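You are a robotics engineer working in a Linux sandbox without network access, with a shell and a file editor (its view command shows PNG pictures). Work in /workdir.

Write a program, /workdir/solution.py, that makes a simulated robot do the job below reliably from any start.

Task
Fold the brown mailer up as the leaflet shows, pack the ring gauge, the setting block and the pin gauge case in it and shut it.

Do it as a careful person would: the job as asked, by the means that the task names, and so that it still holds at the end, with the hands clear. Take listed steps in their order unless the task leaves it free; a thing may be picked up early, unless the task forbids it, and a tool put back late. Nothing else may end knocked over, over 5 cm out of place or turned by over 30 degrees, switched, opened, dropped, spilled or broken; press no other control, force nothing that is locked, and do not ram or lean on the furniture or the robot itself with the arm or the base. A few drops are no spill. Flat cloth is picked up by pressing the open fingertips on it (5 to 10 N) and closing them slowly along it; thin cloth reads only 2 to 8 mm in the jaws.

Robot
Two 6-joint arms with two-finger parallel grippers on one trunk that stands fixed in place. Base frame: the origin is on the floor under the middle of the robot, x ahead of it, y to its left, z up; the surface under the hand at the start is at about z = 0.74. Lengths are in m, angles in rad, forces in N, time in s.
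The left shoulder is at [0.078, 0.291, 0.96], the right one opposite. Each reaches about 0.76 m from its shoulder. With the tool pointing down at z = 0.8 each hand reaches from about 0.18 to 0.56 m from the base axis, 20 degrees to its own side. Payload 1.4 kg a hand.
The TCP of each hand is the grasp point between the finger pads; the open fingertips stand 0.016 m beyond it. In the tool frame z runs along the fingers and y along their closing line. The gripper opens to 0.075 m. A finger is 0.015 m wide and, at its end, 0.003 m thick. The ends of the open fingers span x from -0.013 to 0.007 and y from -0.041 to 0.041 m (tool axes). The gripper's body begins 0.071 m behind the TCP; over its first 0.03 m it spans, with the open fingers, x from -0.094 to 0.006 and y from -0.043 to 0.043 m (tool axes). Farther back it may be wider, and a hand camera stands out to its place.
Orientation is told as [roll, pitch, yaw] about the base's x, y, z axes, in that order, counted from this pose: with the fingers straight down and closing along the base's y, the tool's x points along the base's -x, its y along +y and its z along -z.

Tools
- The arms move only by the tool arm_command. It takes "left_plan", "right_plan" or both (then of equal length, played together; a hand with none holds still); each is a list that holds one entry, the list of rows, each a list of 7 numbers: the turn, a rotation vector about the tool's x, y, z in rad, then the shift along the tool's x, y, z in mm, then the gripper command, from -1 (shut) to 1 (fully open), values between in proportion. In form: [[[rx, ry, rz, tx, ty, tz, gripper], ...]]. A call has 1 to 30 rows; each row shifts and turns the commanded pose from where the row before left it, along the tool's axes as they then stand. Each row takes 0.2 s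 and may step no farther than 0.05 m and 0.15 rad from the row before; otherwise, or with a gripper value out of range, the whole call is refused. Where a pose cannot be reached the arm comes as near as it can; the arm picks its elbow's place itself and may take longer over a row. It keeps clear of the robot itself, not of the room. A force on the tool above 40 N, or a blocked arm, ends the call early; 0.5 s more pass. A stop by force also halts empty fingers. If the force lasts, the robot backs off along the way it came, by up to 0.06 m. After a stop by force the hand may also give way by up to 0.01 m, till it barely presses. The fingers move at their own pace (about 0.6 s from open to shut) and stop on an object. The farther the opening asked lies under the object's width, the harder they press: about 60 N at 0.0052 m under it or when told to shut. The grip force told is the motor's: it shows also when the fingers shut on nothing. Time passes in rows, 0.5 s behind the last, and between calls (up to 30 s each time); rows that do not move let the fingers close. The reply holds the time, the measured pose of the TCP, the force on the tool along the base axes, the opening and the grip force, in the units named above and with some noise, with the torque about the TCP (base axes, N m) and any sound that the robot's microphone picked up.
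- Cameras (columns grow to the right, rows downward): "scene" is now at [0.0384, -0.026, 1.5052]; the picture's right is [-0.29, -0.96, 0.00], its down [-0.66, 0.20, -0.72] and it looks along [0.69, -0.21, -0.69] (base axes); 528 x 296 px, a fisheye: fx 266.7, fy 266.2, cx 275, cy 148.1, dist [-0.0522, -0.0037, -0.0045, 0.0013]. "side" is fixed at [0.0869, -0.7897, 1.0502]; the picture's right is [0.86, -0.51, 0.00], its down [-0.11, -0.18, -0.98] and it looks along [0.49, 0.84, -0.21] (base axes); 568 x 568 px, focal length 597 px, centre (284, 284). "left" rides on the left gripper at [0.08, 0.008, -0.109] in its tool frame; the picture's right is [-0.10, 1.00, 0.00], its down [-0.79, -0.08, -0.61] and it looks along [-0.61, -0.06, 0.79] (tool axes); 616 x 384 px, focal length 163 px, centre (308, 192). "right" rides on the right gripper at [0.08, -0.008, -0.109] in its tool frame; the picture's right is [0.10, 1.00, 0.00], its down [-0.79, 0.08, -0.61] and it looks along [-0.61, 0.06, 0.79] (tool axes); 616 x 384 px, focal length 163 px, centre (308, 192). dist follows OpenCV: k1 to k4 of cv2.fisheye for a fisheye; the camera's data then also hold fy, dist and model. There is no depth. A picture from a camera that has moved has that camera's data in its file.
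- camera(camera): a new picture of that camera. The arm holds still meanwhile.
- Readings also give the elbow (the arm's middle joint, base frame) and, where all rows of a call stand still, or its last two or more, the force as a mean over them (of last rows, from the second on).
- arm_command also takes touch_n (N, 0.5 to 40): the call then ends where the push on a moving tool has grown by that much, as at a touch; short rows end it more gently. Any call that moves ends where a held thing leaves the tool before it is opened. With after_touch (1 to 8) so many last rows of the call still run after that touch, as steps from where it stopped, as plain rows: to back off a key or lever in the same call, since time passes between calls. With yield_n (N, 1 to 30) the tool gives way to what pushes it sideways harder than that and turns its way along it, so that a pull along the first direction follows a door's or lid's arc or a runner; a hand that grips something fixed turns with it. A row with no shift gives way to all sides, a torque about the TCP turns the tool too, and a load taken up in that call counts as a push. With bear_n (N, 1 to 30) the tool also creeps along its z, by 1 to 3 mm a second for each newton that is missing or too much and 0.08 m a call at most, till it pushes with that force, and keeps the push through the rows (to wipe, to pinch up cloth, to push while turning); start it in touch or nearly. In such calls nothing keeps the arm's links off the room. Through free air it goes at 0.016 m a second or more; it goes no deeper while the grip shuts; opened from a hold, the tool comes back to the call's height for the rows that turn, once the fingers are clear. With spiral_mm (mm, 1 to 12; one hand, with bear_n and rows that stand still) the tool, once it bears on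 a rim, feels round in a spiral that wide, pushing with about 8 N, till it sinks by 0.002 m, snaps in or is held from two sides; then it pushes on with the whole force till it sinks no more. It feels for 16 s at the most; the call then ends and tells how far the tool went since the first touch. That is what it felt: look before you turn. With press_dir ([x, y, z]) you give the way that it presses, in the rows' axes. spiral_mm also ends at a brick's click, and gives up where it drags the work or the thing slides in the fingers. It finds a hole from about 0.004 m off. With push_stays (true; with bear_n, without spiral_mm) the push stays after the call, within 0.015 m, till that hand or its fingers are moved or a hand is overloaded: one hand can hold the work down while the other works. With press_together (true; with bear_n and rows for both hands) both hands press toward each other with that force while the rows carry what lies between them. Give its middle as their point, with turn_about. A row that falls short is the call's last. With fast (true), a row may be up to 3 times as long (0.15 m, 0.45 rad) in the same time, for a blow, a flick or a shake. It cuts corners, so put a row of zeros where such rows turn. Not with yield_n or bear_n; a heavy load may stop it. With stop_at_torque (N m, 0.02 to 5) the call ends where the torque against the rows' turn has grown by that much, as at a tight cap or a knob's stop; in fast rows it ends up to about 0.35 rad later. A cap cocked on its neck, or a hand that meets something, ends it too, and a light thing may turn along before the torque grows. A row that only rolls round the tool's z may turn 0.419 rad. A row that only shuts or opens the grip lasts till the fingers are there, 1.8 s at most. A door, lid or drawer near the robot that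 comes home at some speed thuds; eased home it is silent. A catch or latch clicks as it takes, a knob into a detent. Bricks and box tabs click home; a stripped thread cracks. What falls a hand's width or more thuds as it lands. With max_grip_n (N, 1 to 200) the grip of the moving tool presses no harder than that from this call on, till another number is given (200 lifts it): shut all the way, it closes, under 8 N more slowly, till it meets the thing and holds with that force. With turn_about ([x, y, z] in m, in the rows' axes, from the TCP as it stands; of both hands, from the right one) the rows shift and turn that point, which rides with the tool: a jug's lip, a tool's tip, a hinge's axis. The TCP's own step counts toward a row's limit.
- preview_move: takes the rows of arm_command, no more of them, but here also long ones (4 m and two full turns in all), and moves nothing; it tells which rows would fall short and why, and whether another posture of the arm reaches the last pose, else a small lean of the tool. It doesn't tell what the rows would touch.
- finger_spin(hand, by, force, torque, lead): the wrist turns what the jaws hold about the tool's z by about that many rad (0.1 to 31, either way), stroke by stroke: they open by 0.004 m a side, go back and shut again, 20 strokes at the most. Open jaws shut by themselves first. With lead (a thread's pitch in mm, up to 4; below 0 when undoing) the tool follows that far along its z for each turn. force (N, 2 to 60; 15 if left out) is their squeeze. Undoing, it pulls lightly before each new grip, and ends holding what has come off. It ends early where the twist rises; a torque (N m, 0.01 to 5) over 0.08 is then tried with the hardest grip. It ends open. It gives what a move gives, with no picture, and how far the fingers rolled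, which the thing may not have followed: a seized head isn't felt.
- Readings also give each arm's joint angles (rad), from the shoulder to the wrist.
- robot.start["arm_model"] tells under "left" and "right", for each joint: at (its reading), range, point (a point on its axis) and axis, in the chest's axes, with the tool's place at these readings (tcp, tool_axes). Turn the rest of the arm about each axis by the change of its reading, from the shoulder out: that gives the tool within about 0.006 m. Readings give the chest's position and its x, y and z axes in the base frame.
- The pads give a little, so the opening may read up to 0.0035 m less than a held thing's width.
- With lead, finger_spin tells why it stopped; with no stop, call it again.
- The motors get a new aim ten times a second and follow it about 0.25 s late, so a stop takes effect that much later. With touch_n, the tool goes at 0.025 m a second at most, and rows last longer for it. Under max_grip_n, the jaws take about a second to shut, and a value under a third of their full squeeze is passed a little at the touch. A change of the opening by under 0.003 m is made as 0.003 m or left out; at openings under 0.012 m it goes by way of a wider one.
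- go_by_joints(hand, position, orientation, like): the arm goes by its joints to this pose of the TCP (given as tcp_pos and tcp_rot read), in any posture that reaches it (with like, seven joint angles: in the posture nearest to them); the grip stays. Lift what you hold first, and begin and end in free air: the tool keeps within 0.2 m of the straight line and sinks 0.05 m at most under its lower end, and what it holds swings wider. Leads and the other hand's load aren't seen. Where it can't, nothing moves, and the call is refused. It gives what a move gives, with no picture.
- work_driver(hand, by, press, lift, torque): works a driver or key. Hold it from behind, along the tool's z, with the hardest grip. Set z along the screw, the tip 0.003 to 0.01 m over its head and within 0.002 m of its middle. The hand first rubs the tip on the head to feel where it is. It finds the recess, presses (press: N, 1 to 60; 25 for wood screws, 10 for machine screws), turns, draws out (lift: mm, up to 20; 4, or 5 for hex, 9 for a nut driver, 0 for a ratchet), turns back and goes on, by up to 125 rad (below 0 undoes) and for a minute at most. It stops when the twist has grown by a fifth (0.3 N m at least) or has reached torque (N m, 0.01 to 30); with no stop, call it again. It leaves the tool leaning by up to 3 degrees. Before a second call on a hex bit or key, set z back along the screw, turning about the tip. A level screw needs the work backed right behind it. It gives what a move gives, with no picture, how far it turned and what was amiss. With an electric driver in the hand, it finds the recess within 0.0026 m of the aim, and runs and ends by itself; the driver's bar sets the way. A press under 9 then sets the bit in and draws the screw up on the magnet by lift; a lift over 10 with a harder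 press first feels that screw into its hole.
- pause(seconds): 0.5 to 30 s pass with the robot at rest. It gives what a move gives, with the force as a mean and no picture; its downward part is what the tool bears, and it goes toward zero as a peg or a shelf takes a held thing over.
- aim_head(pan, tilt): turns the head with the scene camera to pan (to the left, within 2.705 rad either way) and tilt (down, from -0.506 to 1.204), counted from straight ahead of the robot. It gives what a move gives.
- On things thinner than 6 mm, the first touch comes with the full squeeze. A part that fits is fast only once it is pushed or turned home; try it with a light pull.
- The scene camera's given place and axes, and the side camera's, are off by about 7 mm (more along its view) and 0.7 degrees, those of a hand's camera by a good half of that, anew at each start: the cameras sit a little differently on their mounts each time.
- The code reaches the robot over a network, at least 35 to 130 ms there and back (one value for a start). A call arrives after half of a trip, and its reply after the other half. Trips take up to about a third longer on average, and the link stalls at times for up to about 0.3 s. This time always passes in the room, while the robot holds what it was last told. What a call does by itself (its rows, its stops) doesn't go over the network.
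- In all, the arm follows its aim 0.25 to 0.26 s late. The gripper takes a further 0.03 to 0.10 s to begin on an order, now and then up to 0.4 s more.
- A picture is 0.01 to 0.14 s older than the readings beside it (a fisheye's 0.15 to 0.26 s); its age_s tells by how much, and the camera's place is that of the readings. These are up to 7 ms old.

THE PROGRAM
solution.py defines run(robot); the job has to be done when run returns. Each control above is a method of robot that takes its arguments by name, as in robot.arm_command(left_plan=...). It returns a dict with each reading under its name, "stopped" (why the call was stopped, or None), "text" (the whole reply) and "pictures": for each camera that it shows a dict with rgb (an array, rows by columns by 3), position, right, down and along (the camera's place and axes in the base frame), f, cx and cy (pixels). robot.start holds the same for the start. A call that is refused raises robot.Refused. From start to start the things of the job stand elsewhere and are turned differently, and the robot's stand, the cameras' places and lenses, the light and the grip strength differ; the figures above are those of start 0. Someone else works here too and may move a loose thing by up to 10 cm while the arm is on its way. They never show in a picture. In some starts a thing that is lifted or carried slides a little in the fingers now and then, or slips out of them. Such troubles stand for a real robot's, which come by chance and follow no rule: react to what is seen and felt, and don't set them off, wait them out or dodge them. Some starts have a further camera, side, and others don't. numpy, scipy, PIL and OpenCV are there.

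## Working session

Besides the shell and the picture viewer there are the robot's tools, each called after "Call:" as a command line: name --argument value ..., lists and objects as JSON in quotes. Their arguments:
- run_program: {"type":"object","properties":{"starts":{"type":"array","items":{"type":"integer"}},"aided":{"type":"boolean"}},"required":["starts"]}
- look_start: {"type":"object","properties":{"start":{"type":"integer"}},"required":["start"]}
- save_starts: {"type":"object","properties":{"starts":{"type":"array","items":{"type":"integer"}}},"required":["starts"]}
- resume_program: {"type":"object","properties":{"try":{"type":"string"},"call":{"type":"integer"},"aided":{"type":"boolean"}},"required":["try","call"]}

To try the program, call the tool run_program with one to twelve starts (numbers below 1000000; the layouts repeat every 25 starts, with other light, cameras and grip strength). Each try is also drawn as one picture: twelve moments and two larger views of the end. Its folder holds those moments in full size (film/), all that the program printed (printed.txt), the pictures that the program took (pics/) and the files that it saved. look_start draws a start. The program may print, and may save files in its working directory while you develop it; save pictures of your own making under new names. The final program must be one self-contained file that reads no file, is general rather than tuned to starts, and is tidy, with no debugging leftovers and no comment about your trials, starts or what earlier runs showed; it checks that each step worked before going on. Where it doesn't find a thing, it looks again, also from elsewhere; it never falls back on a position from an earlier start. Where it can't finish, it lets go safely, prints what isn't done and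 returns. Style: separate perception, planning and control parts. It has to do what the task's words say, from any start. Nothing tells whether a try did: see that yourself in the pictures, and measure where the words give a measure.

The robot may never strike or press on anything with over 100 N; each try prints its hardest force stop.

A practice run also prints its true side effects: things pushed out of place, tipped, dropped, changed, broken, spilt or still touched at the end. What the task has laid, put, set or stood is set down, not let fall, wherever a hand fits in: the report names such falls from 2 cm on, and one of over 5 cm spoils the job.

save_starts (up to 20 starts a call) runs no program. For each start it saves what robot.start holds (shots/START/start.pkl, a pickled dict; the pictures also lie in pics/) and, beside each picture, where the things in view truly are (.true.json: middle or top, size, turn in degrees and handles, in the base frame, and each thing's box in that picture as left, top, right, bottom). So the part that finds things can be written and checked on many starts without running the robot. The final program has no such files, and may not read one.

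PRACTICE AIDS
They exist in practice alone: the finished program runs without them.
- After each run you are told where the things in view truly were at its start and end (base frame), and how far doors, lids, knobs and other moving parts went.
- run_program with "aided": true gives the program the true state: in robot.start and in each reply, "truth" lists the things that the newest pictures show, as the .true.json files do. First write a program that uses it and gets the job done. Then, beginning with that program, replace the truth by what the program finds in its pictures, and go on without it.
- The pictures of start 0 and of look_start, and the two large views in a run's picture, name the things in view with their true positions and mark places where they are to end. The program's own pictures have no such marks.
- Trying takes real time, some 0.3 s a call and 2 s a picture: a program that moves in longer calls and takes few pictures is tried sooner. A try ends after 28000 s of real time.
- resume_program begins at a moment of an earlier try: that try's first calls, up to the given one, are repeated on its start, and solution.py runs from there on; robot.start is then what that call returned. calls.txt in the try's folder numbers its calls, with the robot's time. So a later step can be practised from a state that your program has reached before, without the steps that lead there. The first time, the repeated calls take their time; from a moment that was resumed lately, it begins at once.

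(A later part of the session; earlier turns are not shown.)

```bash
cd /workdir; cat src/d_plan.py
```

```text
# ----------------------------------------------------------------------------------------------------------------
# Planning: strokes in the box frame. All are told for the left hand; the right hand plays them mirrored.
# ----------------------------------------------------------------------------------------------------------------

UP, NO_FORCE, MIRROR = vec(0, 0, 1), vec(0, 0, 0), vec(1, -1, 1)
OPEN = 75.0
PAD = 7                 # half the width of a fingertip
HINGE_X, WALL_Y, WALL_HEIGHT, LID_LENGTH = 61.5, 100, 74.5, 119


class Way(namedtuple('Way', 'tip R width force', defaults=(0.0, NO_FORCE))):
    """A waypoint: the point between the fingertips, the tool's axes, the opening and the force to press with."""

    def shifted(self, *shift):
        return self._replace(tip=self.tip + shift)

    def pressing(self, *force):
        return self._replace(force=vec(*force))

    def opened(self, width):
        return self._replace(width=float(width))

    def out_of(self, frame):
        """The same waypoint, given in a frame, told in that frame's parent."""
        return Way(frame.point(self.tip), frame.R @ self.R, self.width, frame.R @ self.force)

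    def for_hand(self, hand):
        flip = MIRROR if hand == 'right' else np.ones(3)
        return Way(self.tip * flip, self.R * np.outer(flip, flip), self.width, self.force * flip)

    def toward(self, other, part):
        spin = Rotation.from_matrix(self.R.T @ other.R).as_rotvec()
        return Way(self.tip + (other.tip - self.tip) * part, self.R @ Rotation.from_rotvec(spin * part).as_matrix(),
                   self.width + (other.width - self.width) * part, self.force + (other.force - self.force) * part)

    def joints(self, hand):
        return inverse(hand, Frame(self.tip - self.R @ FINGERTIP, self.R))


# step: mm a row. grip: the most that the jaws may press. stray: how far from its aim the tip may end.
Stroke = namedtuple('Stroke', 'step ways grip stray', defaults=(None, None))


def attitude(camera, out, back):
    """Tool axes. camera: where the hand's camera stands (180 toward the robot, 90 toward the hand's own side);
    out and back: how far the hand leans to its own side and toward the robot."""
    return turn(0, -out) @ turn(1, -back) @ turn(2, camera - 180) @ TOOL_DOWN


def way(tip, lean, width=0, force=NO_FORCE):
    return Way(vec(*tip), attitude(*lean), float(width), vec(*force))


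def sweep(first, last, step):
    return np.linspace(first, last, int(np.ceil(abs(last - first) / step)) + 1)


PARK = way((370, 345, 265), (180, -12, 15))                 # in the table frame: out of the head camera's view
LOOK_OUT = way((340, 250, 220), (180, 0, 20), OPEN)         # in the table frame: a second place to look from
STANDBY = way((0, 240, 120), (110, 28, 8), 70)
CALIBRATION_WAYS = [way(tip, lean, OPEN) for tip, lean in (
    ((20, 170, 110), (180, 0, 0)), ((50, 60, 90), (180, 10, 30)), ((60, 180, 100), (180, 55, 12)),
    ((0, 60, 100), (235, 30, 15)), ((10, 40, 80), (140, 15, 25)), ((-40, 110, 90), (90, 10, 10)),
    ((10, 190, 110), (90, 42, 0)), ((70, 180, 100), (72, 45, 22)), ((70, 130, 130), (100, 65, 8)))]


def work_places(bench):
    """Where the blank has to lie to raise its lid, to raise its front, and for all the rest: clear of the leaflet,
    the table's edge, the wall and the robot's own beam."""
    y = min(0, bench.left - 500)
    work = max(375, bench.near + 70)
    return [flat_frame(x, y, 0) for x in (min(work, bench.far - 335), max(work, bench.near + 155), work)]


# --- holding and dragging the flat parts

def touch_down(x, y, lean, width, force):
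    """The waypoint with the lowest corner of the fingertips on flat card."""
    axes = attitude(*lean)
    return Way(vec(x, y, CARD + PAD * abs(axes[2, 0]) + (width / 2 + 3) * abs(axes[2, 1])), axes, width, vec(*force))


HOLDS = {'lid': touch_down(190, 5, (160, 35, 30), 0, (0, -3, -12)),
         'base against the back': touch_down(0, -10, (90, 30, 10), 0, (0, 0, -16)),
         'base against the front': touch_down(5, 0, (125, 40, -10), 0, (-3, 0, -16)),
         'side': touch_down(-10, 187, (90, 41, 0), 65, (0, 0, -16))}
DRAG_HOLD = touch_down(20, 135, (80, 20, 0), 0, (0, 0, -5))


def plan_hold(hold):
    free = hold.pressing(0, 0, 0)
    return [Stroke(30, [free.shifted(0, 0, z) for z in (100, 42, 5)]), Stroke(10, [hold.pressing(0, 0, hold.force[2]), hold])]


def plan_release(hold):
    free = hold.pressing(0, 0, 0)
    return [Stroke(15, [free.shifted(0, 0, z) for z in (0, 8, 50)]), Stroke(30, [free.shifted(0, 0, 100), STANDBY])]


def drag_leg(aims, tips, box, goal):
    """The next table-frame waypoints of two hands that press on the blank and drag it toward a goal."""
    def shifts(frame):
        return {hand: frame.point(box.local(tip)) - tip for hand, tip in tips.items()}
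    part = min(1, 30 / max(np.linalg.norm(shift) for shift in shifts(goal).values()))
    leg = shifts(flat_frame(*(flat_pose(box) + part * (flat_pose(goal) - flat_pose(box)))))
    return {hand: [aims[hand].shifted(*shift).pressing(*(DRAG_HOLD.force + 2.5 * shift / max(np.linalg.norm(shift), 8)))]
            for hand, shift in leg.items()}


def carried_along(box, before, after):
    """Where the blank is once two fingertips on it have gone from some places to others."""
    a, b = (np.array([tips[hand] * [1, 1, 0] for hand in SIDE]) for tips in (before, after))
    spin = turn(2, atan2(*(b[0] - b[1])[1::-1]) - atan2(*(a[0] - a[1])[1::-1]))
    return Frame(b.mean(0) - spin @ a.mean(0), spin).then(box)


# --- lifting a flap off the table by its cut edge, with the inner face of one open finger

def edge_way(hinge, outward, angle, radius, lean, width, lift=0, inward=0, down=0, deep=0):
    """lift, inward and down are forces; deep is how far the fingertip reaches past the edge."""
    radial, normal = outward * cos(angle) + UP * sin(angle), UP * cos(angle) - outward * sin(angle)
    axes = attitude(*lean)
    to_middle = -axes[:, 1] * np.sign(axes[:, 1] @ outward)
    tip = hinge + radius * radial + to_middle * width / 2 + axes[:, 2] * deep + UP * PAD * abs(axes[2, 0])
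    return Way(tip, axes, width, normal * lift - radial * inward - UP * down)


def plan_catch(edge, angle, length, down, inward):
    """Brings the finger to the edge of a flap: along the table if the flap lies on or near it."""
    down *= ramp(angle, 2, 1, 4, 0.3, 9, 0.3, 10, 0)
    beside = edge(angle, length + 8)
    slide = [edge(angle, length + 8 * (1 - k), down=down * (0.7 + 0.3 * k), inward=inward * k) for k in sweep(0, 1, 0.125)]
    return [Stroke(30, [beside.shifted(0, 0, 60), beside.shifted(0, 0, 8)]),
            Stroke(5, [beside] + slide + slide[-1:] * 2 + [edge(angle, length, down=down / 2, inward=inward)])]


def gap_under(angle, length):
    """How far a fingertip can reach below the edge of a flap that has been lifted before."""
    return np.clip(length * sin(angle), 0, 11)


def plan_wing_lift(angle):
    """Bends the lid's wing up, so that fingers can slide under the lid."""
    def edge(a, radius=65.5, **forces):
        return edge_way(vec(203, 92, 0), vec(0, 1, 0), a, radius, (180, 7 + 0.3 * a, 20), 70, deep=gap_under(angle, 65), **forces)

    def rise(first, last):
        return [edge(a, inward=ramp(a, 20, 8, 50, 5.6), lift=ramp(a, 0, 0, 14, 3)) for a in sweep(first, last, 5)]
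    off = edge(25, 76)
    return [Stroke(30, [way((150, 190, 100), (180, 7, 20), 70)]), *plan_catch(edge, angle, 65.5, 6, 8),
            Stroke(8, rise(angle, 30), stray=22), Stroke(8, rise(30, 66)),
            Stroke(8, [edge(40, inward=4, lift=1), edge(25, inward=1), off, off.shifted(0, 0, 15), off.shifted(0, 0, 50)]),
            Stroke(30, [STANDBY])]


def front_edge(angle, radius=73, y=35, width=40, **more):
    lean = (90, 5, ramp(angle, 0, 14, 45, 24, 90, 15, 136, 10, 160, 0))
    return edge_way(vec(-HINGE_X, y, 0), vec(-1, 0, 0), angle, radius, lean, width, **more)


ABOVE_FRONT = way((-100, 150, 125), (90, 15, 7), 50)


def plan_front_lift(angle):
    """A flat wall is only lifted far enough to stay off the table; from under its edge it is then pushed upright."""
    deep, flat = gap_under(angle, 73), angle < 4

    def edge(a, radius=73, **forces):
        return front_edge(a, radius, ramp(a, 60, 35, 80, 45), deep=ramp(a, 35, deep, 70, 12), **forces)

    def rise(first, last):
        return [edge(a, inward=ramp(a, 30, 10 if flat else 6, 55, 5, 80, 0), lift=ramp(a, 0, 0, 14, 3.5, 30, 3.5, 70, 4.5))
                for a in sweep(first, last, 5)]
    strokes = [Stroke(30, [ABOVE_FRONT]), *plan_catch(edge, angle, 73, 6, 10 if flat else 5), Stroke(8, rise(angle, 38), stray=22)]
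    if flat:
        strokes += [Stroke(10, [edge(22, inward=6, lift=2), edge(14, inward=1), edge(14, 82), edge(14, 82).shifted(0, 0, 50)])]
    else:
        strokes += [Stroke(6, rise(38, 85)), Stroke(10, [edge(70), edge(55), edge(40), edge(38, 80), edge(45, 110)])]
    return strokes + [Stroke(30, [ABOVE_FRONT, STANDBY])]


def plan_front_crease(angle):
    """Folds the front wall far over, since card springs about halfway back."""
    def push(a, force):
        return front_edge(a, ramp(a, 75, 73, 105, 58), ramp(a, 40, 45, 75, 20), ramp(a, 80, 40, 130, 50),
                          lift=force, deep=ramp(a, 75, 13, 105, 0))
    start = min(angle, 60) - 5
    return [Stroke(30, [ABOVE_FRONT, push(start, 0).shifted(-8, 0, 50)]), Stroke(12, [push(start, 0).shifted(-8, 0, 0)]),
            Stroke(8, [push(a, ramp(a, start, 0, 80, 4)) for a in sweep(start, 134, 7)]), Stroke(4, [push(150, 19)] * 4),
            Stroke(10, [push(a, ramp(a, 70, 0, 136, 4)) for a in sweep(134, 55, 8)]),
            Stroke(30, [push(55, 0).shifted(-5, 0, 50), ABOVE_FRONT, STANDBY])]


def plan_curl(angle):
    """Bends the inner side wall up, so that fingers can slide under it."""
    def edge(a, radius=75, **forces):
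        lean = (180, ramp(a, 0, 8, 50, 23, 84, 20), 22)
        return edge_way(vec(-12, 179, 0), vec(0, 1, 0), a, radius, lean, 45, deep=gap_under(angle, 75), **forces)
    rise = [edge(a, inward=ramp(a, 25, 7, 50, 5, 84, 3), lift=ramp(a, 0, 0, 20, 2.2)) for a in sweep(angle, 84, 4)]
    return [*plan_catch(edge, angle, 75, 2.5, 9), Stroke(8, rise),
            Stroke(8, [edge(67, inward=2, lift=1), edge(50, inward=1), edge(34), edge(34, 95)]), Stroke(30, [STANDBY.shifted(0, 40, 0)])]


# --- the back wall and the lid, pushed from behind

def behind_back(angle, radius, y, lean, force=0):
    radial, normal = vec(cos(angle), 0, sin(angle)), vec(-sin(angle), 0, cos(angle))
    tip = vec(HINGE_X, y, HINGE_Z) + radius * radial - ramp(angle, 0, 1.4, 60, 4, 120, 3, 180, 1.4) * normal
    return way(tip, lean, 0, force * normal)


def plan_back_lift():
    """Slides shut fingers under the raised wing and the lid, and lifts them with the back wall."""
    def push(a, force):
        return behind_back(a, ramp(a, 0, 140, 90, 135), 70, (180, ramp(a, 10, 58, 25, 66, 100, 60), ramp(a, 0, 10, 60, 5, 90, 0)), force)
    lean = (180, 54, 10)
    return [Stroke(30, [way((190, 200, 80), (180, 40, 15)), way((200, 185, 30), lean)]),
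            Stroke(10, [way((200, 175, 7), lean), way((200, 122, 7), lean)]),
            Stroke(7, [way((200, 102, 13), (180, 56, 10), 0, (0, -1, 1)), way((199, 82, 22), (180, 58, 10), 0, (0, -1, 1))]),
            Stroke(10, [push(a, 2) for a in sweep(15, 95, 5)]), Stroke(15, [push(a, 0) for a in sweep(85, 35, 10)]),
            Stroke(30, [push(35, 0).shifted(0, 140, 0), way((100, 260, 130), (170, 45, 10)), STANDBY])]


def plan_back_crease(angle, fully):
    """Pushes the lid over toward the front; fully, it slides down to the back wall and presses that over too."""
    def push(a, force=0):
        lean = (180, ramp(a, 55, 63, 120, 58, 150, 45), ramp(a, 0, 10, 60, 5, 90, 0))
        return behind_back(a, ramp(a, 55, 137, 95, 165), ramp(a, 55, 70, 95, 30), lean, force)
    start = min(angle, 75) - 12
    aside = [way((100, 260, 130), (170, 45, 10)), push(start)._replace(tip=push(start).tip * [1, 0, 1] + [0, 205, 0])]
    strokes = [Stroke(30, aside), Stroke(15, [push(start)]),
               Stroke(10, [push(a, ramp(a, 50, 0, 100, 1.5)) for a in sweep(start, 125, 5)])]
    if fully:
        slide = [behind_back(130, 155, 20, (145, 48, 0), 1.5), behind_back(133, 120, 20, (110, 36, 0), 2),
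                 behind_back(134, 85, 20, (100, 30, -3), 3), behind_back(134, 57, 20, (95, 28, -5), 4)]
        strokes += [Stroke(10, slide), Stroke(4, [behind_back(148, 57, 20, (95, 28, -5), 20)] * 4),
                    Stroke(8, [behind_back(138, 57, 20, (95, 28, -5), 3)]), Stroke(15, slide[::-1])]
    end = push(65 if fully else 50)
    return strokes + [Stroke(18, [push(a) for a in sweep(125, 65 if fully else 50, 10)]),
                      Stroke(30, [end.shifted(0, 145, 0), aside[0], STANDBY])]


def plan_back_upright():
    def push(a, y=132, force=0):
        return behind_back(a, 140, y, (180, 52, 10), force)
    return [Stroke(30, [way((70, 250, 90), (175, 50, 15)), push(52, 210), push(52)]),
            Stroke(8, [push(75), push(95, force=1)]), Stroke(5, [push(72)]),
            Stroke(30, [push(70, 210), way((70, 250, 130), (160, 45, 10)), STANDBY])]


def plan_front_upright():
    def at(x, z, force=0):
        return way((x, 60, z), (95, 22, 8), 0, (force, 0, 0))
    return [Stroke(30, [way((-80, 170, 120), (95, 25, 8)), at(-112, 95), at(-112, 52)]),
            Stroke(6, [at(-85, 54, 0.5), at(-62, 56, 1.5)]), Stroke(4, [at(-86, 56)]), Stroke(30, [at(-92, 110), STANDBY])]


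def plan_lid_push(y, z, x):
    """Bends the upright lid, or its wing, backward."""
    def at(x, y, force=0):
        return way((x, y, z), (180, 10, 58), 0, (force, 0, 0))
    return [Stroke(30, [at(0, 190), at(20, y)]), Stroke(8, [at(x, y, 3)]), Stroke(10, [at(30, y)]), Stroke(30, [at(0, 190), STANDBY])]


# --- the ears

def plan_ear(end):
    """Folds the front (end -1) or back (end 1) ear in, right over to its wall."""
    def lean(a):
        if end < 0:
            return (ramp(a, 0, 253, 45, 240, 90, 240, 135, 100, 180, 90), ramp(a, 0, 36, 60, 42, 135, 45, 180, 32),
                    ramp(a, 0, 7, 40, 16, 90, 16, 112, 24, 135, 0, 180, -18))
        return (ramp(a, 90, 195, 135, 62), ramp(a, 40, 58, 60, 54, 150, 50),
                ramp(a, 0, 30, 30, 34, 90, 34, 110, 38, 135, 24, 150, 22, 180, 28))

    def push(a, force=0, radius=44, gap=0, height=22, least_lean=0):
        wall = ramp(a, 60, 80, 150, 72)
        up, inward = vec(end * cos(wall), 0, sin(wall)), vec(-end * sin(wall), 0, cos(wall))
        radial, normal = vec(0, cos(a), 0) + sin(a) * inward, vec(0, -sin(a), 0) + cos(a) * inward
        tip = vec(end * HINGE_X, WALL_Y, HINGE_Z) + height * up + radius * radial - (6 + gap) * normal
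        return way(tip, lean(max(a, least_lean)), 0, force * normal)
    beside = push(0, radius=95, gap=26)
    turn_round = way((-20, 245, 100), (200, 38, 15)) if end < 0 else way((70, 265, 100), (185, 48, 22))
    back_out = [push(a, ramp(a, 100, 0, 178, 1), least_lean=140) for a in sweep(170, 60, 7.5)]
    return [Stroke(30, [turn_round, beside.shifted(0, 15, 25), beside]), Stroke(15, [push(0, gap=26)]),
            Stroke(7, [push(a, 2) for a in sweep(0, 178, 7.5)]), Stroke(6, back_out),
            Stroke(20, [push(50, radius=90, height=30, least_lean=140)]), Stroke(30, [way((0, 230, 70), (100, 48, 8)), STANDBY])]


def over_ears(x, z, width, down=0):
    return way((x, 98, z), (180, 0, 28), width, (0, 0, -down))


def plan_ear_clamp():
    """Takes both ears of one side between the fingers and presses them down, which stands both end walls upright."""
    return [Stroke(30, [way((-25, 200, 120), (180, 5, 25), 40), over_ears(-30, 110, 40), over_ears(-5, 80, 40)]),
            Stroke(12, [over_ears(3, 24, 40)]), Stroke(4, [over_ears(3, 24, 12)]), Stroke(3, [over_ears(3, 24, 0)] * 6, grip=6),
            Stroke(3, [over_ears(3, 14, 0, 3), over_ears(3, 10, 0, 8), over_ears(3, 10, 0, 12)]),
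            Stroke(3, [over_ears(3, 10, 0, 12)] * 4, grip=200)]


def plan_wall_clamp():
    def at(z, width, down=0):
        return way((5, WALL_Y, z), (180, 0, 24), width, (0, 0, -down))
    return [Stroke(30, [way((-25, 200, 120), (180, 5, 25), 40), at(110, 40).shifted(-25, 0, 0)]),
            Stroke(10, [at(70, 40), at(30, 40), at(26, 20)]), Stroke(4, [at(26, 0)] * 3 + [at(26, 0, 12)])]


def plan_unclamp(clamp):
    free = clamp.pressing(0, 0, 0)
    return [Stroke(5, [free, free.opened(34).shifted(0, 0, 2)], grip=200), Stroke(10, [over_ears(-5, 45, 34), over_ears(-20, 105, 34)]),
            Stroke(30, [way((-25, 200, 120), (180, 5, 25), 40), STANDBY])]


# --- the side walls

def plan_roll():
    """Raises the curled side wall and rolls its inner half over the ears."""
    def outer_finger(y, z, out, back, width, force=(0, 0)):
        return way((-2, y + cos(out) * width / 2, z - sin(out) * width / 2), (180, out, back), width, (0, *force))

    def rise(a):
        slope, reach = a + ramp(a, 0, 36, 20, 45), ramp(a, 70, 30, 90, 42)
        y = 103.3 + 78 * cos(a) + reach * cos(slope) + 4 * sin(slope)
        z = HINGE_Z + 78 * sin(a) + reach * sin(slope) - 4 * cos(slope)
        return outer_finger(y, z, ramp(a, 15, 48, 70, 15), ramp(a, 0, 10, 50, 22), ramp(a, 35, 0, 75, 72),
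                            (-1.2 * sin(slope), 1.2 * cos(slope)))

    def over(a):
        return outer_finger(WALL_Y - 52 * sin(a) + 4 * cos(a), 76 + 52 * cos(a) + 2 * sin(a), ramp(a, 30, 15, 90, 3), 22, 72,
                            (-3 * cos(a), -3 * sin(a)))

    def pinch(width, z=18):
        return way((10, min(WALL_Y, 105 - width / 2), z), (180, 0, 24), width)
    return [Stroke(30, [outer_finger(285, 60, 30, 0, 0), outer_finger(268, 18, 48, 0, 0)]), Stroke(15, [outer_finger(230, 16, 48, 0, 0)]),
            Stroke(10, [rise(a) for a in sweep(5, 90, 5)]), Stroke(8, [over(a) for a in sweep(60, 130, 10)]),
            Stroke(5, [pinch(72, 34).shifted(0, 24, 0), pinch(72, 20).shifted(0, 15, 0)]),
            Stroke(3, [pinch(width) for width in (56, 56, 40, 40, 30, 30, 20, 20, 12, 12, 0, 0, 0, 0)]),
            Stroke(4, [way((12, 104, 21), (180, 0, 25), 30)])]


RIDGE_CONTACT = vec(6, 0, -62)      # where the root of the fingers meets the wall's ridge, in the tool frame


def on_ridge(z, width, down=0):
    return way((38, 110, z), (180, -4, 36), width, (0, 0, -down))


def plan_ridge_press():
    """Presses on the ridge while the fingers pinch the wall lightly, so that its tabs find their slots."""
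    return [Stroke(4, [on_ridge(28, 36)]), Stroke(3, [on_ridge(19, 36), on_ridge(17, 36, 12), on_ridge(17, 36, 12)]),
            Stroke(3, [on_ridge(17, 0, 12)] * 8, grip=8)]


def plan_ridge_release():
    return [Stroke(4, [on_ridge(17, 40, 10), on_ridge(30, 40)], grip=200), Stroke(10, [over_ears(5, 60, 40), over_ears(-20, 105, 40)]),
            Stroke(30, [way((-25, 200, 120), (180, 5, 25), 40), STANDBY])]


# --- the lid

def lid_frame(lid):
    """z runs up the lid, x out of its outer face."""
    return Frame(vec(HINGE_X, 0, WALL_HEIGHT), turn(1, -lid))


def tuck_frame(lid, tuck):
    return lid_frame(lid).then(Frame(vec(0, 0, LID_LENGTH), turn(1, -tuck)))


def bearing(way, down):
    return way._replace(force=way.force - down * UP)


def tuck_clamp_way(lid, width, y=58):
    return way((0, y, 32), (90, 52, 0), width).out_of(tuck_frame(lid, 16))


def beside_tuck(lid, y):
    return tuck_clamp_way(lid, 60, y).shifted(12, 0, 0.3 * (y - 58))


def plan_tuck_clamp(lid):
    shut = tuck_clamp_way(lid, 0)
    return [Stroke(30, [way((40, 260, 220), (120, 40, 15), 60), beside_tuck(lid, 130)]), Stroke(12, [beside_tuck(lid, 58)]),
            Stroke(4, [shut, shut, bearing(shut, 10)])]


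def plan_tuck_unclamp(lid):
    clear = beside_tuck(lid, 130)
    return [Stroke(8, [tuck_clamp_way(lid, 0), tuck_clamp_way(lid, 30)]), Stroke(15, [clear, clear.shifted(-15, 60, -20)])]


def wing_way(lid, a, force=0, radius=None, gap=0):
    """One finger pushes the wing from behind; the other then passes behind the lid, and both pinch wing and lid."""
    radius = radius or ramp(a, 60, 44, 130, 32)
    x = -radius * sin(a) + ramp(a, 0, 5 + gap, 60, 3, 90, 0, 130, -2)
    y = 92 + radius * cos(a) + ramp(a, 0, 0, 60, 3, 90, 1.4, 180, 0)
    width = ramp(a, 0, 24, 60, 54, 100, 52, 125, 42) if a < 125 else (a < 178) * max(ramp(a, 125, 12, 160, 1.4) - x, 0)
    lean = (90, ramp(y, 60, 74, 150, 66), ramp(y, 100, 0, 140, 3, 200, 12))
    return way((x + width / 2, y, 38), lean, width, (-cos(a) * force, -sin(a) * force, 0)).out_of(lid_frame(lid))


def plan_wing_approach(lid):
    return [Stroke(30, [way((60, 280, 150), (120, 40, 15), 30), wing_way(lid, 0, radius=100, gap=20), wing_way(lid, 0, gap=20)]),
            Stroke(8, [wing_way(lid, 0)])]


def wing_fold_ways(lid):
    return [wing_way(lid, a, ramp(a, 0, 0, 15, 4, 110, 4.5, 140, 0)) for a in sweep(7.5, 180, 7.5)] + [wing_way(lid, 180)] * 3


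def plan_wing_release(lid):
    return [Stroke(4, [wing_way(lid, 180)]), Stroke(8, [wing_way(lid, a) for a in sweep(172.5, 60, 7.5)] + [wing_way(lid, 50, radius=100)]),
            Stroke(30, [way((20, 280, 160), (120, 35, 10), 60), STANDBY])]


def astride(point, tilt, width, force):
    """A hand that comes from the side, with its closing line tilted in the box's x-z plane and centred on a point."""
    return way((0, 0, PAD * sin(35)), (90, 35, 0), width).out_of(Frame(point, turn(1, -tilt))).pressing(*force)


def tuck_way(lid, tuck, tilt, width=None, gap=0, reach=44, clear=0, fold=0, pull=0, close=0):
    """One finger on the outside of the tuck flap, the other behind the lid. fold presses on the flap, pull along the
    lid and close on it."""
    flap, top = tuck_frame(lid, tuck), lid_frame(lid)
    if width is None:
        width = min((HINGE_Z + reach * sin(tuck) - HINGE_Z * cos(tuck)) / cos(lid - tilt) + gap, OPEN)
    middle = flap.point([HINGE_Z + clear, 0, reach]) + vec(cos(tilt), 0, sin(tilt)) * width / 2
    return astride(middle, tilt, width, -fold * flap.R[:, 0] - pull * top.R[:, 2] - close * top.R[:, 0])


def plan_tuck_fold(lid):
    above = tuck_way(lid, 0, 22, 10, reach=95, clear=25).shifted(0, 60, 0)
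    fold = [tuck_way(lid, a, ramp(a, 0, 22, 110, 8), ramp(a, 0, 10, 60, 56), reach=ramp(a, 0, 50, 50, 44),
                     clear=ramp(a, 0, 12, 40, 4, 80, 1, 100, 0), fold=ramp(a, 0, 0, 15, 4.5)) for a in sweep(0, 110, 5)]
    return [Stroke(30, [way((40, 230, 240), (90, 40, 20), 20), above, tuck_way(lid, 0, 22, 10, reach=52, clear=25)]), Stroke(6, fold)]


def plan_shut(lid):
    """Swings the lid down with the tuck flap pinched to it, lets the flap in behind the front wall and presses."""
    def swing(a, squeeze=0):
        held = tuck_way(a, ramp(a, 0, 110, 20, 116), ramp(a, lid, 8, 10, 0, 30, 2, 66, 32), gap=ramp(a, lid, 12, 15, 0),
                        pull=ramp(a, 0, 3, 35, 0.5), close=ramp(a, 15, 0, 40, 1))
        return held.opened(held.width - squeeze)

    def press(a, tilt, width, force):
        top = lid_frame(a)
        middle = top.point([HINGE_Z, 0, LID_LENGTH - 45]) - vec(cos(tilt), 0, sin(tilt)) * width / 2
        return astride(middle, tilt, width, -force * top.R[:, 0])
    home = [press(a, ramp(a, 70, 25, 90, 15), OPEN, ramp(a, 70, 3, 90, 8)) for a in sweep(74, 90, 4)]
    return [Stroke(5, [swing(a) for a in sweep(lid, 38, 4)[1:]]), Stroke(2, [swing(38, 9)] * 6, grip=12),
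            Stroke(4, [swing(a, 9) for a in sweep(38, 66, 3)]), Stroke(3, [press(67, 30, 55, 2)]),
            Stroke(4, [press(70, 25, OPEN, 3)] + home + [press(90, 15, OPEN, 10)] * 2, grip=200),
            Stroke(8, [press(a, 15, OPEN, 0) for a in (90, 75, 50)]), Stroke(30, [way((0, 250, 170), (110, 25, 10), OPEN), STANDBY])]
```

```bash
cd /workdir; cat src/d_plan2.py src/e_control.py
```

```text
# ----------------------------------------------------------------------------------------------------------------
# Planning: taking, moving and packing the gauges, in the table frame
# ----------------------------------------------------------------------------------------------------------------

PACKING_LEAN = 24       # the lean at which the hand fits into the open box
SLOTS = {'setting block': -4, 'ring gauge': 47, 'pin gauge case': -50}

# way is the waypoint at the gauge, with open jaws; shift is how far from its middle the gauge is taken.
Grasp = namedtuple('Grasp', 'hand way lean shift')


def grasp_way(name, place, heading, lean, shift=0):
    axes = turn(2, heading) @ attitude(180, 0, lean)
    tip = vec(*place[:2], 4 + PAD * abs(sin(lean))) - shift * vec(cos(heading), sin(heading), 0)
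    return Way(tip, axes, min(GAUGES[name].width + 30, OPEN))


def hover(way, distance):
    return way.shifted(*(distance * (UP - way.R[:, 2]) / 2))


class Surroundings(namedtuple('Surroundings', 'bench box angles gauges')):
    """What the hands have to keep clear of."""

    def room(self, hand, way):
        """How far a waypoint is from the arm's limits and from obstacles, in degrees or mm."""
        q, margin = way.joints(hand)
        if margin < 0:
            return margin
        corners = [frame.point(solid.corners) for frame, solid in robot_solids(hand, q, way.width, True)]
        points = np.vstack([(c[:, None] + c).reshape(-1, 3) / 2 for c in corners[:5]] + corners[6:])
        high = points[points[:, 2] > 25]
        frames = panel_frames(self.box, self.angles)
        mailer = min(panel.solid.distance(frames[name].local(high)).min() for name, panel in PANELS.items())
        board = np.maximum((self.bench.far - points[:, 0]) * cos(30) + points[:, 2] * sin(30),
                           np.abs(points[:, 1] - self.bench.left + 600) - 225)
        return min(margin, BEAM.distance(points).min() + 5, mailer, board.min() + 10, self.bench.left + 15 - points[:, 1].max())

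    def finger_room(self, name, way):
        fingers = way.tip + np.outer([-1, 1], way.R[:, 1]) * (way.width / 2 + 2)
        return min([GAUGES[other].solid.distance(frame.local(fingers * [1, 1, 0] + 8 * UP)).min() + 3
                    for other, frame in self.gauges.items() if other != name] + [99])

    def grasp(self, name, leans):
        """The best way to take a gauge with one of these leans, or None."""
        gauge, frame = GAUGES[name], self.gauges[name]
        long = gauge.length > gauge.width
        headings = flat_pose(frame)[2] + np.arange(0, 360, 180 if long else 20)
        options = []
        for hand, heading, lean, shift in product(SIDE, headings, leans, {0, long * (len(leans) > 1) * 0.3 * gauge.length}):
            way = grasp_way(name, frame.p, heading, lean, shift)
            if way.joints(hand)[1] > 3:
                room = min(self.room(hand, way), self.room(hand, hover(way, 60)), self.finger_room(name, way))
                cost = abs(lean - 12) / 10 + shift / 5 + (1 - cos(heading)) * 2 + 10 * (SIDE[hand] * self.box.local(frame.p)[1] < 0)
                options.append((min(room, 20) - cost, room, Grasp(hand, way, lean, shift)))
        options = [option for option in options if option[1] > 4]
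        return max(options, key=lambda option: option[0])[2] if options else None

    def parking_way(self, name, grasp, in_the_way):
        """Where to set a held gauge down so that it is out of the way and easy to take again."""
        bench, hand = self.bench, grasp.hand
        places = table_grid(max(bench.near + 70, 330), bench.far - 50, bench.right + 100, bench.left - 70, 20).reshape(-1, 3)
        free = ~in_the_way(name, places, 20) & (SIDE[hand] * self.box.local(places)[:, 1] > 0)
        for other, frame in self.gauges.items():
            free &= (other == name) | (np.linalg.norm(places - frame.p, axis=1) > 100)
        places = places[free]
        for place in places[np.argsort(np.linalg.norm(places - self.gauges[name].p, axis=1))]:
            heading = atan2(*(place - shoulder(hand))[1::-1])
            ways = [grasp_way(name, place, heading, lean, grasp.shift) for lean in (grasp.lean, PACKING_LEAN)]
            if all(self.room(hand, hover(way, distance)) > 12 for way in ways for distance in (0, 60)):
                return ways[0]
        raise Trouble(f'there is no free place for the {name}')


def folding_space(box, places):
    """A test for places on the table that the blank or the hands pass while the mailer is folded."""
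    first, _, last = places
    path = [flat_frame(*pose) for pose in np.linspace(flat_pose(box), flat_pose(first), 5)]
    zones = [(first, rectangle(140, 290, 0, 260)), (last, rectangle(-140, 140, -305, 305))]
    zones += [(frame, rectangle(-65, 65, -260, 260)) for frame in places]

    def in_the_way(name, points, margin=0):
        distances = [blank_distance(frame.local(points)) for frame in path]
        distances += [Solid.prism(zone, -999, 999).distance(frame.local(points)) for frame, zone in zones]
        return np.min(distances, 0) < GAUGES[name].length / 2 + 8 + margin
    return in_the_way


def slot_way(name, box):
    """The waypoint at which a held gauge lies in its place in the box."""
    y = SLOTS[name]
    return way((0, y, 4 + PAD * sin(PACKING_LEAN) + CARD), (180, -y / 8, PACKING_LEAN), GAUGES[name].width - 10).out_of(box)


# ----------------------------------------------------------------------------------------------------------------
# Control
# ----------------------------------------------------------------------------------------------------------------

JOINT_FRICTION = vec(0.3, 0.95, 0.75, 0.75, 0.6, 0.45)      # degrees that a joint trails its command
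JOINT_STIFFNESS = vec(76, 76, 76, 11, 11.5, 10)             # N m per rad
ROW_SHIFT, ROW_TURN, CALL_ROWS = 49, 0.147, 30


class Dropped(Trouble):
    """What the hand carried has left it."""


class Arm:
    """Turns the true poses wanted of one hand into rows for its soft, slightly misread joints."""

    def __init__(self, hand, calibration, reply):
        self.hand, self.calibration = hand, calibration
        self.contact = FINGERTIP
        self.restart(reply, 1000 * reply[hand + '_width'])

    @property
    def offsets(self):
        return self.calibration.offsets[self.hand]

    def true_tcp(self, reply):
        return forward(self.hand, read_joints(reply, self.hand) + self.offsets)

    def restart(self, reply, width):
        """Takes the measured pose as the commanded one, as the robot does after a stop."""
        tcp = self.true_tcp(reply)
        self.command = read_tcp(reply, self.hand)
        self.aim = Way(tcp.point(FINGERTIP), tcp.R, width)
        self.lead = np.zeros(6)

    def give(self, q, force):
        """How far the joints give under a force at the point of contact."""
        if not force.any():
            return np.zeros(6)
        tip = forward(self.hand, q).point(self.contact)
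        levers = [(forward(self.hand, q + 0.01 * e).point(self.contact) - tip) / np.radians(0.01) for e in np.eye(6)]
        return np.degrees(np.array(levers) @ force / 1000 / JOINT_STIFFNESS)

    def row(self, way):
        q = way.joints(self.hand)[0]
        self.lead = np.clip(self.lead + 2 * (q - self.aim.joints(self.hand)[0]), -JOINT_FRICTION, JOINT_FRICTION)
        step = self.command.inverse().then(forward(self.hand, q - self.offsets + self.lead + self.give(q, way.force)))
        spin = Rotation.from_matrix(step.R).as_rotvec()
        part = 1 / max(1, np.linalg.norm(step.p) / ROW_SHIFT, np.linalg.norm(spin) / ROW_TURN)
        self.command, self.aim = self.command.then(nudge(part * np.r_[step.p, np.degrees(spin)])), way
        return [float(v) for v in (*(part * spin), *(part * step.p), np.clip(2 * way.width / OPEN - 1, -1, 1))]


class Hands:
    """Moves both hands along waypoints in the table frame."""

    def __init__(self, robot, calibration):
        self.robot, self.reply = robot, robot.start
        self.arms = {hand: Arm(hand, calibration, self.reply) for hand in SIDE}
        self.carrying = False
        self.clicks = 0

    def aim(self, hand):
        return self.arms[hand].aim

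    def tip(self, hand):
        return self.arms[hand].true_tcp(self.reply).point(FINGERTIP)

    def tips(self):
        return {hand: self.tip(hand) for hand in SIDE}

    def width(self, hand):
        return 1000 * self.reply[hand + '_width']

    def grips(self, hand, width):
        return abs(self.width(hand) + 1 - width) < 5 and self.reply[hand + '_grip_force'] > 10

    def sample(self, goals, step):
        """Splits a list of goals, each with a waypoint for every moving hand, into steps of one row."""
        last = {hand: self.aim(hand) for hand in goals[0]}
        path = []
        for goal in goals:
            count = 1
            for hand in goal:
                a, b = last[hand], goal[hand]
                spin = np.degrees(Rotation.from_matrix(a.R.T @ b.R).magnitude())
                count = max(count, np.linalg.norm(b.tip - a.tip) / step, spin / min(6, 2 + step / 4),
                            np.linalg.norm(b.force - a.force) / 3, abs(b.width - a.width) / step / 2)
            count = int(np.ceil(count - 1e-6))
            path += [{hand: last[hand].toward(goal[hand], (i + 1) / count) for hand in goal} for i in range(count)]
            last = goal
        return path

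    def move(self, ways, step=30, grip=None):
        """Passes the waypoints of one or both hands together, at most step mm a row."""
        path = self.sample([dict(zip(ways, goal)) for goal in zip(*ways.values())], step)
        holding = {hand: self.aim(hand) for hand in SIDE if hand not in ways and self.aim(hand).force.any()}
        while path:
            done = self.play(path[:CALL_ROWS], {'max_grip_n': grip} if grip else {})
            if any(not self.aim(hand).force.any() for hand in holding):
                self.play(self.sample([holding], 10)[:CALL_ROWS], {})
            path = path[done:] and self.sample(path[done:], step)

    def play(self, path, options):
        """Makes one call and tells how many of its rows are done. A stop slackens both arms."""
        plans = {hand + '_plan': [[self.arms[hand].row(point[hand]) for point in path]] for hand in path[0]}
        self.reply = self.robot.arm_command(**plans, **options)
        self.clicks += self.reply['text'].count('click')
        stopped = self.reply['stopped'] or ('out of reach' if 'out of reach' in self.reply['text'] else '')
        if not stopped:
            return len(path)
        row = re.search(r'row (\d+)', stopped)
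        done = int(row.group(1)) if row else len(path)
        for hand, arm in self.arms.items():
            arm.restart(self.reply, path[done - 1].get(hand, arm.aim).width)
        if 'left the tool' not in stopped:
            raise Trouble('a move fell short: ' + stopped)
        if self.carrying:
            raise Dropped('a gauge slipped out of the fingers')
        return done

    def follow(self, ways, step, axes=(1, 1, 1)):
        """Like move, but adds to each waypoint what the tip missed the ones before by."""
        bias = {hand: np.zeros(3) for hand in ways}
        for goal in zip(*ways.values()):
            self.move({hand: [way.shifted(*bias[hand])] for hand, way in zip(ways, goal)}, step)
            for hand, way in zip(ways, goal):
                bias[hand] += 0.8 * (way.tip - self.tip(hand)) * axes
                bias[hand] /= max(1, np.linalg.norm(bias[hand]) / 22)

    def perform(self, hand, frame, strokes):
        """Plays strokes that are told for the left hand in a frame."""
        for stroke in strokes:
            self.move({hand: [way.for_hand(hand).out_of(frame) for way in stroke.ways]}, stroke.step, stroke.grip)
            if stroke.stray and np.linalg.norm(self.tip(hand) - self.aim(hand).tip) > stroke.stray:
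                raise Trouble('the finger slipped off the card')

    def back_off(self, hand):
        """Stops pressing, opens a little and draws the fingers out the way they point."""
        arm = self.arms[hand]
        arm.contact, tcp = FINGERTIP, arm.true_tcp(self.reply)
        here = Way(tcp.point(FINGERTIP), tcp.R, min(self.width(hand) + 12, OPEN))
        self.move({hand: [here.opened(arm.aim.width), here]}, 8, 200)
        if here.tip[2] < 120:
            away = here.shifted(*(-45 * tcp.R[:, 2]))
            self.move({hand: [away, away.shifted(0, 0, max(0, 120 - away.tip[2]))]}, 12)
```

```bash
cd /workdir; cat src/f_job.py
```

```text
# ----------------------------------------------------------------------------------------------------------------
# The job
# ----------------------------------------------------------------------------------------------------------------

TABLE = flat_frame(0, 0, 0)
HEAD_TILT = 1.1
TRIES = 5


class Job:
    """Does the steps in their order, looks after each, and repeats one that did not work."""

    def __init__(self, robot):
        self.robot, self.calibration = robot, Calibration()
        self.hands = Hands(robot, self.calibration)
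        self.box = self.bench = self.places = self.held = self.lid = None
        self.angles, self.gauges = dict(FLAT), {}

    def steps(self):
        return [('find the mailer', self.survey),
                ('clear the gauges out of the way', self.clear_table),
                ('raise the back wall', self.raise_back),
                ('raise the front wall', self.raise_front),
                ('crease the back wall', self.crease_back),
                ('fold the left ears in', lambda: self.fold_ears('left')),
                ('fold the right ears in', lambda: self.fold_ears('right')),
                ('stand the end walls upright', self.stand_end_walls),
                ('bend the lid out of the way', self.bend_lid_back),
                ('lock the left side wall', lambda: self.roll_side('left')),
                ('lock the right side wall', lambda: self.roll_side('right')),
                *((f'pack the {name}', lambda name=name: self.pack(name)) for name in GAUGES),
                ('fold the wings in', self.fold_wings),
                ('shut the lid', self.shut_lid)]

    # --- looking

    def picture(self, camera):
        reply = self.robot.camera(camera=camera)
        return self.calibration.correct(Picture(camera, reply['pictures'][camera], {**self.hands.reply, **reply}))

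    def look(self, expected=None):
        """Measures the box frame, and the folds that expected names, each with its likely angle and its range."""
        expected = expected or {}
        pictures = [self.picture(camera) for camera in ('scene', *(SIDE if expected else ()))]
        self.angles.update({name: likely for name, (likely, _, _) in expected.items()})
        self.box, self.angles = track_mailer(pictures, self.box, self.angles, {n: e[1:] for n, e in expected.items()})

    def gauge_picture(self, camera, name):
        """A picture in which the mailer and the other gauges count as hidden."""
        picture, frames = self.picture(camera), panel_frames(self.box, self.angles)
        picture.robot += [(frames[part], panel.solid) for part, panel in PANELS.items()]
        picture.robot += [(frame, GAUGES[other].margin) for other, frame in self.gauges.items() if other != name]
        return picture

    def locate(self, name):
        """Seeks a gauge all over the bench: with the head and both hands, from two postures."""
        area = self.bench.near - 40, self.bench.far + 60, self.bench.right - 60, self.bench.left - 20
        for posture in (PARK, LOOK_OUT):
            self.both(TABLE, [posture])
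            for camera in ('scene', *SIDE):
                found = find_gauge(self.gauge_picture(camera, name), name, area, 0.5)
                if found:
                    self.gauges[name] = found
                    return
        raise Trouble(f'the {name} is nowhere to be seen')

    # --- acting

    def do(self, hand, strokes):
        self.hands.perform(hand, self.box, strokes)

    def both(self, frame, ways, step=30):
        self.hands.move({hand: [way.for_hand(hand).out_of(frame) for way in ways] for hand in SIDE}, step)

    def in_box(self, hand):
        """A hand's waypoint in the box frame, told for the left hand."""
        return self.hands.aim(hand).out_of(self.box.inverse()).for_hand(hand)

    def hold(self, hand, where):
        """Holds the mailer down with one hand, unless that hand does so already."""
        if self.held != (hand, where):
            self.let_go()
            self.held = hand, where
            clamps = {'ears': plan_ear_clamp, 'wall': plan_wall_clamp}
            self.do(hand, clamps[where]() if where in clamps else plan_hold(HOLDS[where]))

    def let_go(self):
        if self.held:
            (hand, where), self.held = self.held, None
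            self.do(hand, (plan_release if where in HOLDS else plan_unclamp)(self.in_box(hand)))
            self.look()

    def recover(self):
        """Takes both hands off the work after a move that went wrong."""
        self.held, self.hands.carrying = None, False
        for hand in SIDE:
            self.hands.back_off(hand)
        self.both(self.box, [STANDBY])

    def insist(self, action, expected, done):
        """Repeats an action until the pictures show what it is meant to do."""
        for _ in range(TRIES):
            try:
                action()
            except Trouble as trouble:
                print('Trying again:', trouble)
                self.recover()
            self.look(expected)
            if done():
                return
        raise Trouble(f'{TRIES} tries did not do it' + ''.join(f', {name} at {self.angles[name]:.0f}' for name in expected))

    def drag_to(self, goal):
        def there(slack=1.4):
            return (np.abs(flat_pose(self.box) - flat_pose(goal)) < slack * vec(5, 9, 2)).all()

        def drag():
            free = DRAG_HOLD.pressing(0, 0, 0)
            self.both(self.box, [free.shifted(0, 0, 90), free.shifted(0, 0, 5)])
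            self.both(self.box, [DRAG_HOLD], 5)
            for _ in range(8):
                before = self.hands.tips()
                self.hands.move(drag_leg({hand: self.hands.aim(hand) for hand in SIDE}, before, self.box, goal), 5)
                self.box = carried_along(self.box, before, self.hands.tips())
                self.look()
                if there(1):
                    break
            resting = {hand: self.hands.aim(hand)._replace(tip=tip, force=NO_FORCE) for hand, tip in self.hands.tips().items()}
            self.hands.move({hand: [resting[hand].shifted(0, 0, z) for z in (0, 8, 40, 90)] for hand in SIDE}, 12)
            self.both(self.box, [STANDBY])
        if not there():
            self.let_go()
            self.insist(drag, {}, there)

    # --- getting ready

    def survey(self):
        """Finds the blank and the bench, and calibrates both arms against the blank's outline."""
        self.robot.aim_head(pan=0, tilt=HEAD_TILT)
        for posture in (PARK, LOOK_OUT):
            self.both(TABLE, [posture])
            overview = self.picture('scene')
            self.box = find_blank(overview)
            if self.box:
                break
        else:
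            raise Trouble('the blank is nowhere to be seen')
        self.box = self.calibration.learn(overview, self.box)
        self.bench = find_bench(overview, self.box)
        above = flat_frame(np.clip(self.box.p[0], 345, 390), work_places(self.bench)[0].p[1], 0)
        for hand in SIDE:
            for view in CALIBRATION_WAYS:
                self.hands.perform(hand, above, [Stroke(30, [view] * 2)])
                self.box = self.calibration.learn(self.picture(hand), self.box)
            self.hands.perform(hand, TABLE, [Stroke(30, [PARK])])
            if sum(picture.camera == hand for picture, _, _ in self.calibration.sights) < 5:
                raise Trouble(f'the {hand} camera did not make out the blank')
        self.bench = find_bench(self.picture('scene'), self.box)
        self.places = work_places(self.bench)

    def clear_table(self):
        for name in reversed(GAUGES):
            self.locate(name)
        in_the_way = folding_space(self.box, self.places)
        for name in GAUGES:
            for _ in range(TRIES):
                if not in_the_way(name, self.gauges[name].p) or not self.shift_gauge(name, in_the_way):
                    break
        self.both(self.box, [STANDBY])
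        self.look()

    # --- folding the tray

    def raise_back(self):
        def lift_wing():
            self.hold('right', 'lid')
            self.do('left', plan_wing_lift(self.angles['left wing']))

        def lift_back():
            if self.angles['left wing'] < 12:
                self.insist(lift_wing, {'left wing': (24, 0, 45)}, lambda: self.angles['left wing'] >= 12)
            self.hold('right', 'base against the back')
            self.do('left', plan_back_lift())

        def bend_back():
            self.hold('right', 'side')
            self.do('left', plan_back_crease(self.angles['back'], False))
        self.drag_to(self.places[0])
        self.insist(lift_back, {'back': (45, 0, 70), 'lid': (0, -10, 40), 'left wing': (24, 0, 45)}, lambda: self.angles['back'] > 28)
        self.insist(bend_back, {'back': (62, 30, 85), 'lid': (0, -10, 40)}, lambda: self.angles['back'] > 45)

    def raise_front(self):
        def lift():
            self.hold('right', 'base against the front')
            self.do('left', plan_front_lift(self.angles['front']))

        def crease():
            self.hold('right', 'side')
            self.do('left', plan_front_crease(self.angles['front']))
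        self.drag_to(self.places[1])
        self.insist(lift, {'front': (40, 0, 70)}, lambda: self.angles['front'] > 25)
        self.drag_to(self.places[2])
        self.insist(crease, {'front': (70, 20, 100)}, lambda: self.angles['front'] > 55)

    def crease_back(self):
        def crease():
            self.hold('right', 'side')
            self.do('left', plan_back_crease(self.angles['back'], True))
        self.insist(crease, {'back': (80, 40, 105), 'lid': (0, -10, 40)}, lambda: self.angles['back'] > 62)

    def fold_ears(self, hand):
        for end, wall in ((1, 'back'), (-1, 'front')):
            def fold():
                self.hold(OTHER[hand], 'side')
                self.do(hand, plan_ear(end))
            ear = f'{hand} {wall} ear'
            self.insist(fold, {wall: (70, 40, 100), ear: (92, 0, 130)}, lambda: self.angles[ear] > 75)

    def stand_end_walls(self):
        def stand():
            self.hold('left', 'side')
            self.do('right', plan_back_upright() + plan_front_upright())
            self.held = None
            self.do('right', plan_ear_clamp())
            self.do('left', plan_release(self.in_box('left')))
            self.held = 'right', 'ears'
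        walls = {'front': (90, 55, 100), 'back': (90, 55, 100)}
        self.insist(stand, walls, lambda: min(self.angles[wall] for wall in walls) > 83)

    def bend_lid_back(self):
        def bend():
            if self.angles['left wing'] > 10:
                self.do('left', plan_lid_push(142, 125, 110))
            self.do('left', plan_lid_push(60, 140, 130))
        self.insist(bend, {'lid': (-15, -40, 20), 'left wing': (2, -25, 40)},
                    lambda: self.angles['lid'] < -6 and self.angles['left wing'] < 14)

    def roll_side(self, hand):
        outer, ridge, inner = (f'{hand} {part}' for part in ('outer', 'ridge', 'inner'))

        def curl():
            self.do(hand, plan_curl(min(self.angles[ridge] + self.angles[inner], 20)))

        def roll():
            self.hands.clicks = 0
            self.do(hand, plan_roll())
            self.hands.arms[hand].contact = RIDGE_CONTACT
            self.do(hand, plan_ridge_press())
            for force in range(14, 36, 2):
                if self.hands.clicks < 2:
                    self.do(hand, [Stroke(3, [on_ridge(17, 0, force)] * 2)])
            self.do(hand, plan_ridge_release())
            self.hands.arms[hand].contact = FINGERTIP
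        if hand == 'right':
            self.do('left', plan_wall_clamp())
            self.do('right', plan_unclamp(self.in_box('right')))
            self.held = 'left', 'wall'
        self.insist(curl, {ridge: (20, 0, 60), inner: (16, 0, 60)}, lambda: self.angles[ridge] + self.angles[inner] > 20)
        self.insist(roll, {outer: (90, 0, 95), ridge: (90, 0, 100), inner: (90, 0, 120)}, lambda: self.hands.clicks >= 2)

    # --- packing

    def surroundings(self):
        return Surroundings(self.bench, self.box, self.angles, self.gauges)

    def take(self, name, leans):
        """Grips a gauge and lifts it a little. Gives the grasp, or None if the gauge cannot be reached so."""
        for _ in range(2 * TRIES):
            grasp = self.surroundings().grasp(name, leans)
            if not grasp:
                return None
            hand, at = grasp.hand, grasp.way
            self.hands.move({hand: [hover(at, 130), hover(at, 60)]})
            x, y, _ = self.gauges[name].p
            seen = find_gauge(self.gauge_picture(hand, name), name, (x - 30, x + 30, y - 30, y + 30), 0.45)
            if seen:
                self.gauges[name] = seen
                again = self.surroundings().grasp(name, leans)
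                if not again or again.hand != hand or np.trace(again.way.R.T @ at.R) < 2.8:
                    self.hands.move({hand: [hover(at, 130)]})
                    continue
                grasp, at = again, again.way
                shut = GAUGES[name].width - 10
                self.hands.follow({hand: [hover(at, 30), at.shifted(0, 0, 6), at]}, 10)
                down = self.hands.aim(hand)
                self.hands.move({hand: [down.opened(shut + 10)] + [down.opened(shut)] * 3 + [down.opened(shut).shifted(0, 0, 12)]}, 5)
                if self.hands.grips(hand, GAUGES[name].width):
                    self.hands.carrying = True
                    return grasp
                self.hands.move({hand: [down.opened(shut), down]}, 6)
            self.hands.move({hand: [hover(at, 130)]})
            self.locate(name)
        raise Trouble(f'the {name} could not be gripped')

    def set_down(self, name, hand, at, heights, gap):
        """Lowers a held gauge until it bears on what is under it, and opens the jaws by a gap."""
        at = at.opened(GAUGES[name].width - 10)
        self.hands.follow({hand: [at.shifted(0, 0, z) for z in heights]}, 10)
        down = self.hands.aim(hand).shifted(0, 0, -heights[-1])
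        self.hands.move({hand: [down.pressing(0, 0, -3)]}, 3)
        self.hands.carrying = False
        free = down.opened(GAUGES[name].width + gap)._replace(tip=self.hands.tip(hand) + UP)
        self.hands.move({hand: [down, free, free]}, 3)
        self.hands.move({hand: [free.shifted(0, 0, 25), free.shifted(0, 0, 105)]}, 10)

    def shift_gauge(self, name, in_the_way):
        """Moves a gauge, low over the table, to a free place within easy reach. Tells whether it could be reached."""
        grasp = self.take(name, (-12, 0, 12, PACKING_LEAN, 36, 46))
        if grasp:
            try:
                at = self.surroundings().parking_way(name, grasp, in_the_way)
                held = self.hands.aim(grasp.hand)
                self.hands.move({grasp.hand: [held.shifted(0, 0, 20), at.opened(held.width).shifted(0, 0, 35)]}, 15)
                self.set_down(name, grasp.hand, at, (20, 5), 24)
            except Dropped as trouble:
                print('Trying again:', trouble)
                self.hands.carrying = False
                self.hands.back_off(grasp.hand)
            self.locate(name)
        return grasp is not None

    def pack(self, name):
        self.let_go()
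        for _ in range(TRIES):
            self.locate(name)
            grasp = self.take(name, (PACKING_LEAN,))
            if not grasp:
                if not self.shift_gauge(name, folding_space(self.box, [self.box] * 3)):
                    raise Trouble(f'the {name} is out of reach')
                continue
            hand, at = grasp.hand, slot_way(name, self.box)
            beside = at.shifted(*(self.box.R[:, 1] * (SIDE[hand] * 200 - SLOTS[name])))
            try:
                self.hands.move({hand: [self.hands.aim(hand).shifted(0, 0, 20), beside.shifted(0, 0, 30),
                                        beside.shifted(0, 0, 100), at.shifted(0, 0, 100)]}, 20)
                self.set_down(name, hand, at, (85, 50, 18, 5), 6)
            except Dropped as trouble:
                print('Trying again:', trouble)
                self.hands.carrying = False
                self.hands.back_off(hand)
                continue
            seen = find_gauge(self.picture(hand), name, (at.tip[0] - 25, at.tip[0] + 25, at.tip[1] - 20, at.tip[1] + 20), 0.3, CARD)
            self.hands.move({hand: [beside.shifted(0, 0, 110).opened(60)]})
            del self.gauges[name]
            print(name, seen and self.box.local(seen.p).round())
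            return
        raise Trouble(f'the {name} could not be packed')

    # --- shutting

    def fold_wing(self, hand, lid):
        """Folds a wing while the other hand, which holds the lid, pushes back."""
        self.do(hand, plan_wing_approach(lid))
        ways, holder = [way.for_hand(hand).out_of(self.box) for way in wing_fold_ways(lid)], self.hands.aim(OTHER[hand])
        self.hands.move({hand: ways, OTHER[hand]: [holder.pressing(*(holder.force - 0.6 * way.force)) for way in ways]}, 6)

    def fold_wings(self):
        self.both(self.box, [STANDBY])
        self.look({'lid': (-12, -35, 10), 'tuck': (0, -20, 30)})
        self.lid = lid = np.clip(self.angles['lid'], -14, -6)
        self.do('right', plan_tuck_clamp(lid))
        self.fold_wing('left', lid)
        self.do('left', [Stroke(4, [bearing(wing_way(lid, 180), 14)])])
        self.do('right', plan_tuck_unclamp(lid))
        self.fold_wing('right', lid)
        self.do('right', plan_wing_release(lid))
        self.look({'lid': (lid, -25, 10), 'left wing': (175, 170, 178), 'right wing': (98, 40, 130)})

    def shut_lid(self):
        lid = self.lid
        self.do('right', plan_tuck_fold(lid))
        self.do('left', plan_wing_release(lid))
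        self.look({'lid': (lid, -25, 10), 'tuck': (110, 60, 130), 'left wing': (98, 40, 130)})
        self.do('right', plan_shut(lid))
        self.look({'lid': (90, 20, 95), 'tuck': (90, 40, 120)})
        if self.angles['lid'] < 85:
            raise Trouble('the lid does not stay shut')


def run(robot):
    job = Job(robot)
    steps = job.steps()
    for number, (name, step) in enumerate(steps):
        try:
            step()
        except (Trouble, robot.Refused) as trouble:
            print(f'Could not {name}: {trouble}. Not done:', '; '.join(name for name, _ in steps[number:]))
            job.recover()
            return
    print('The mailer is folded, packed and shut.')
```

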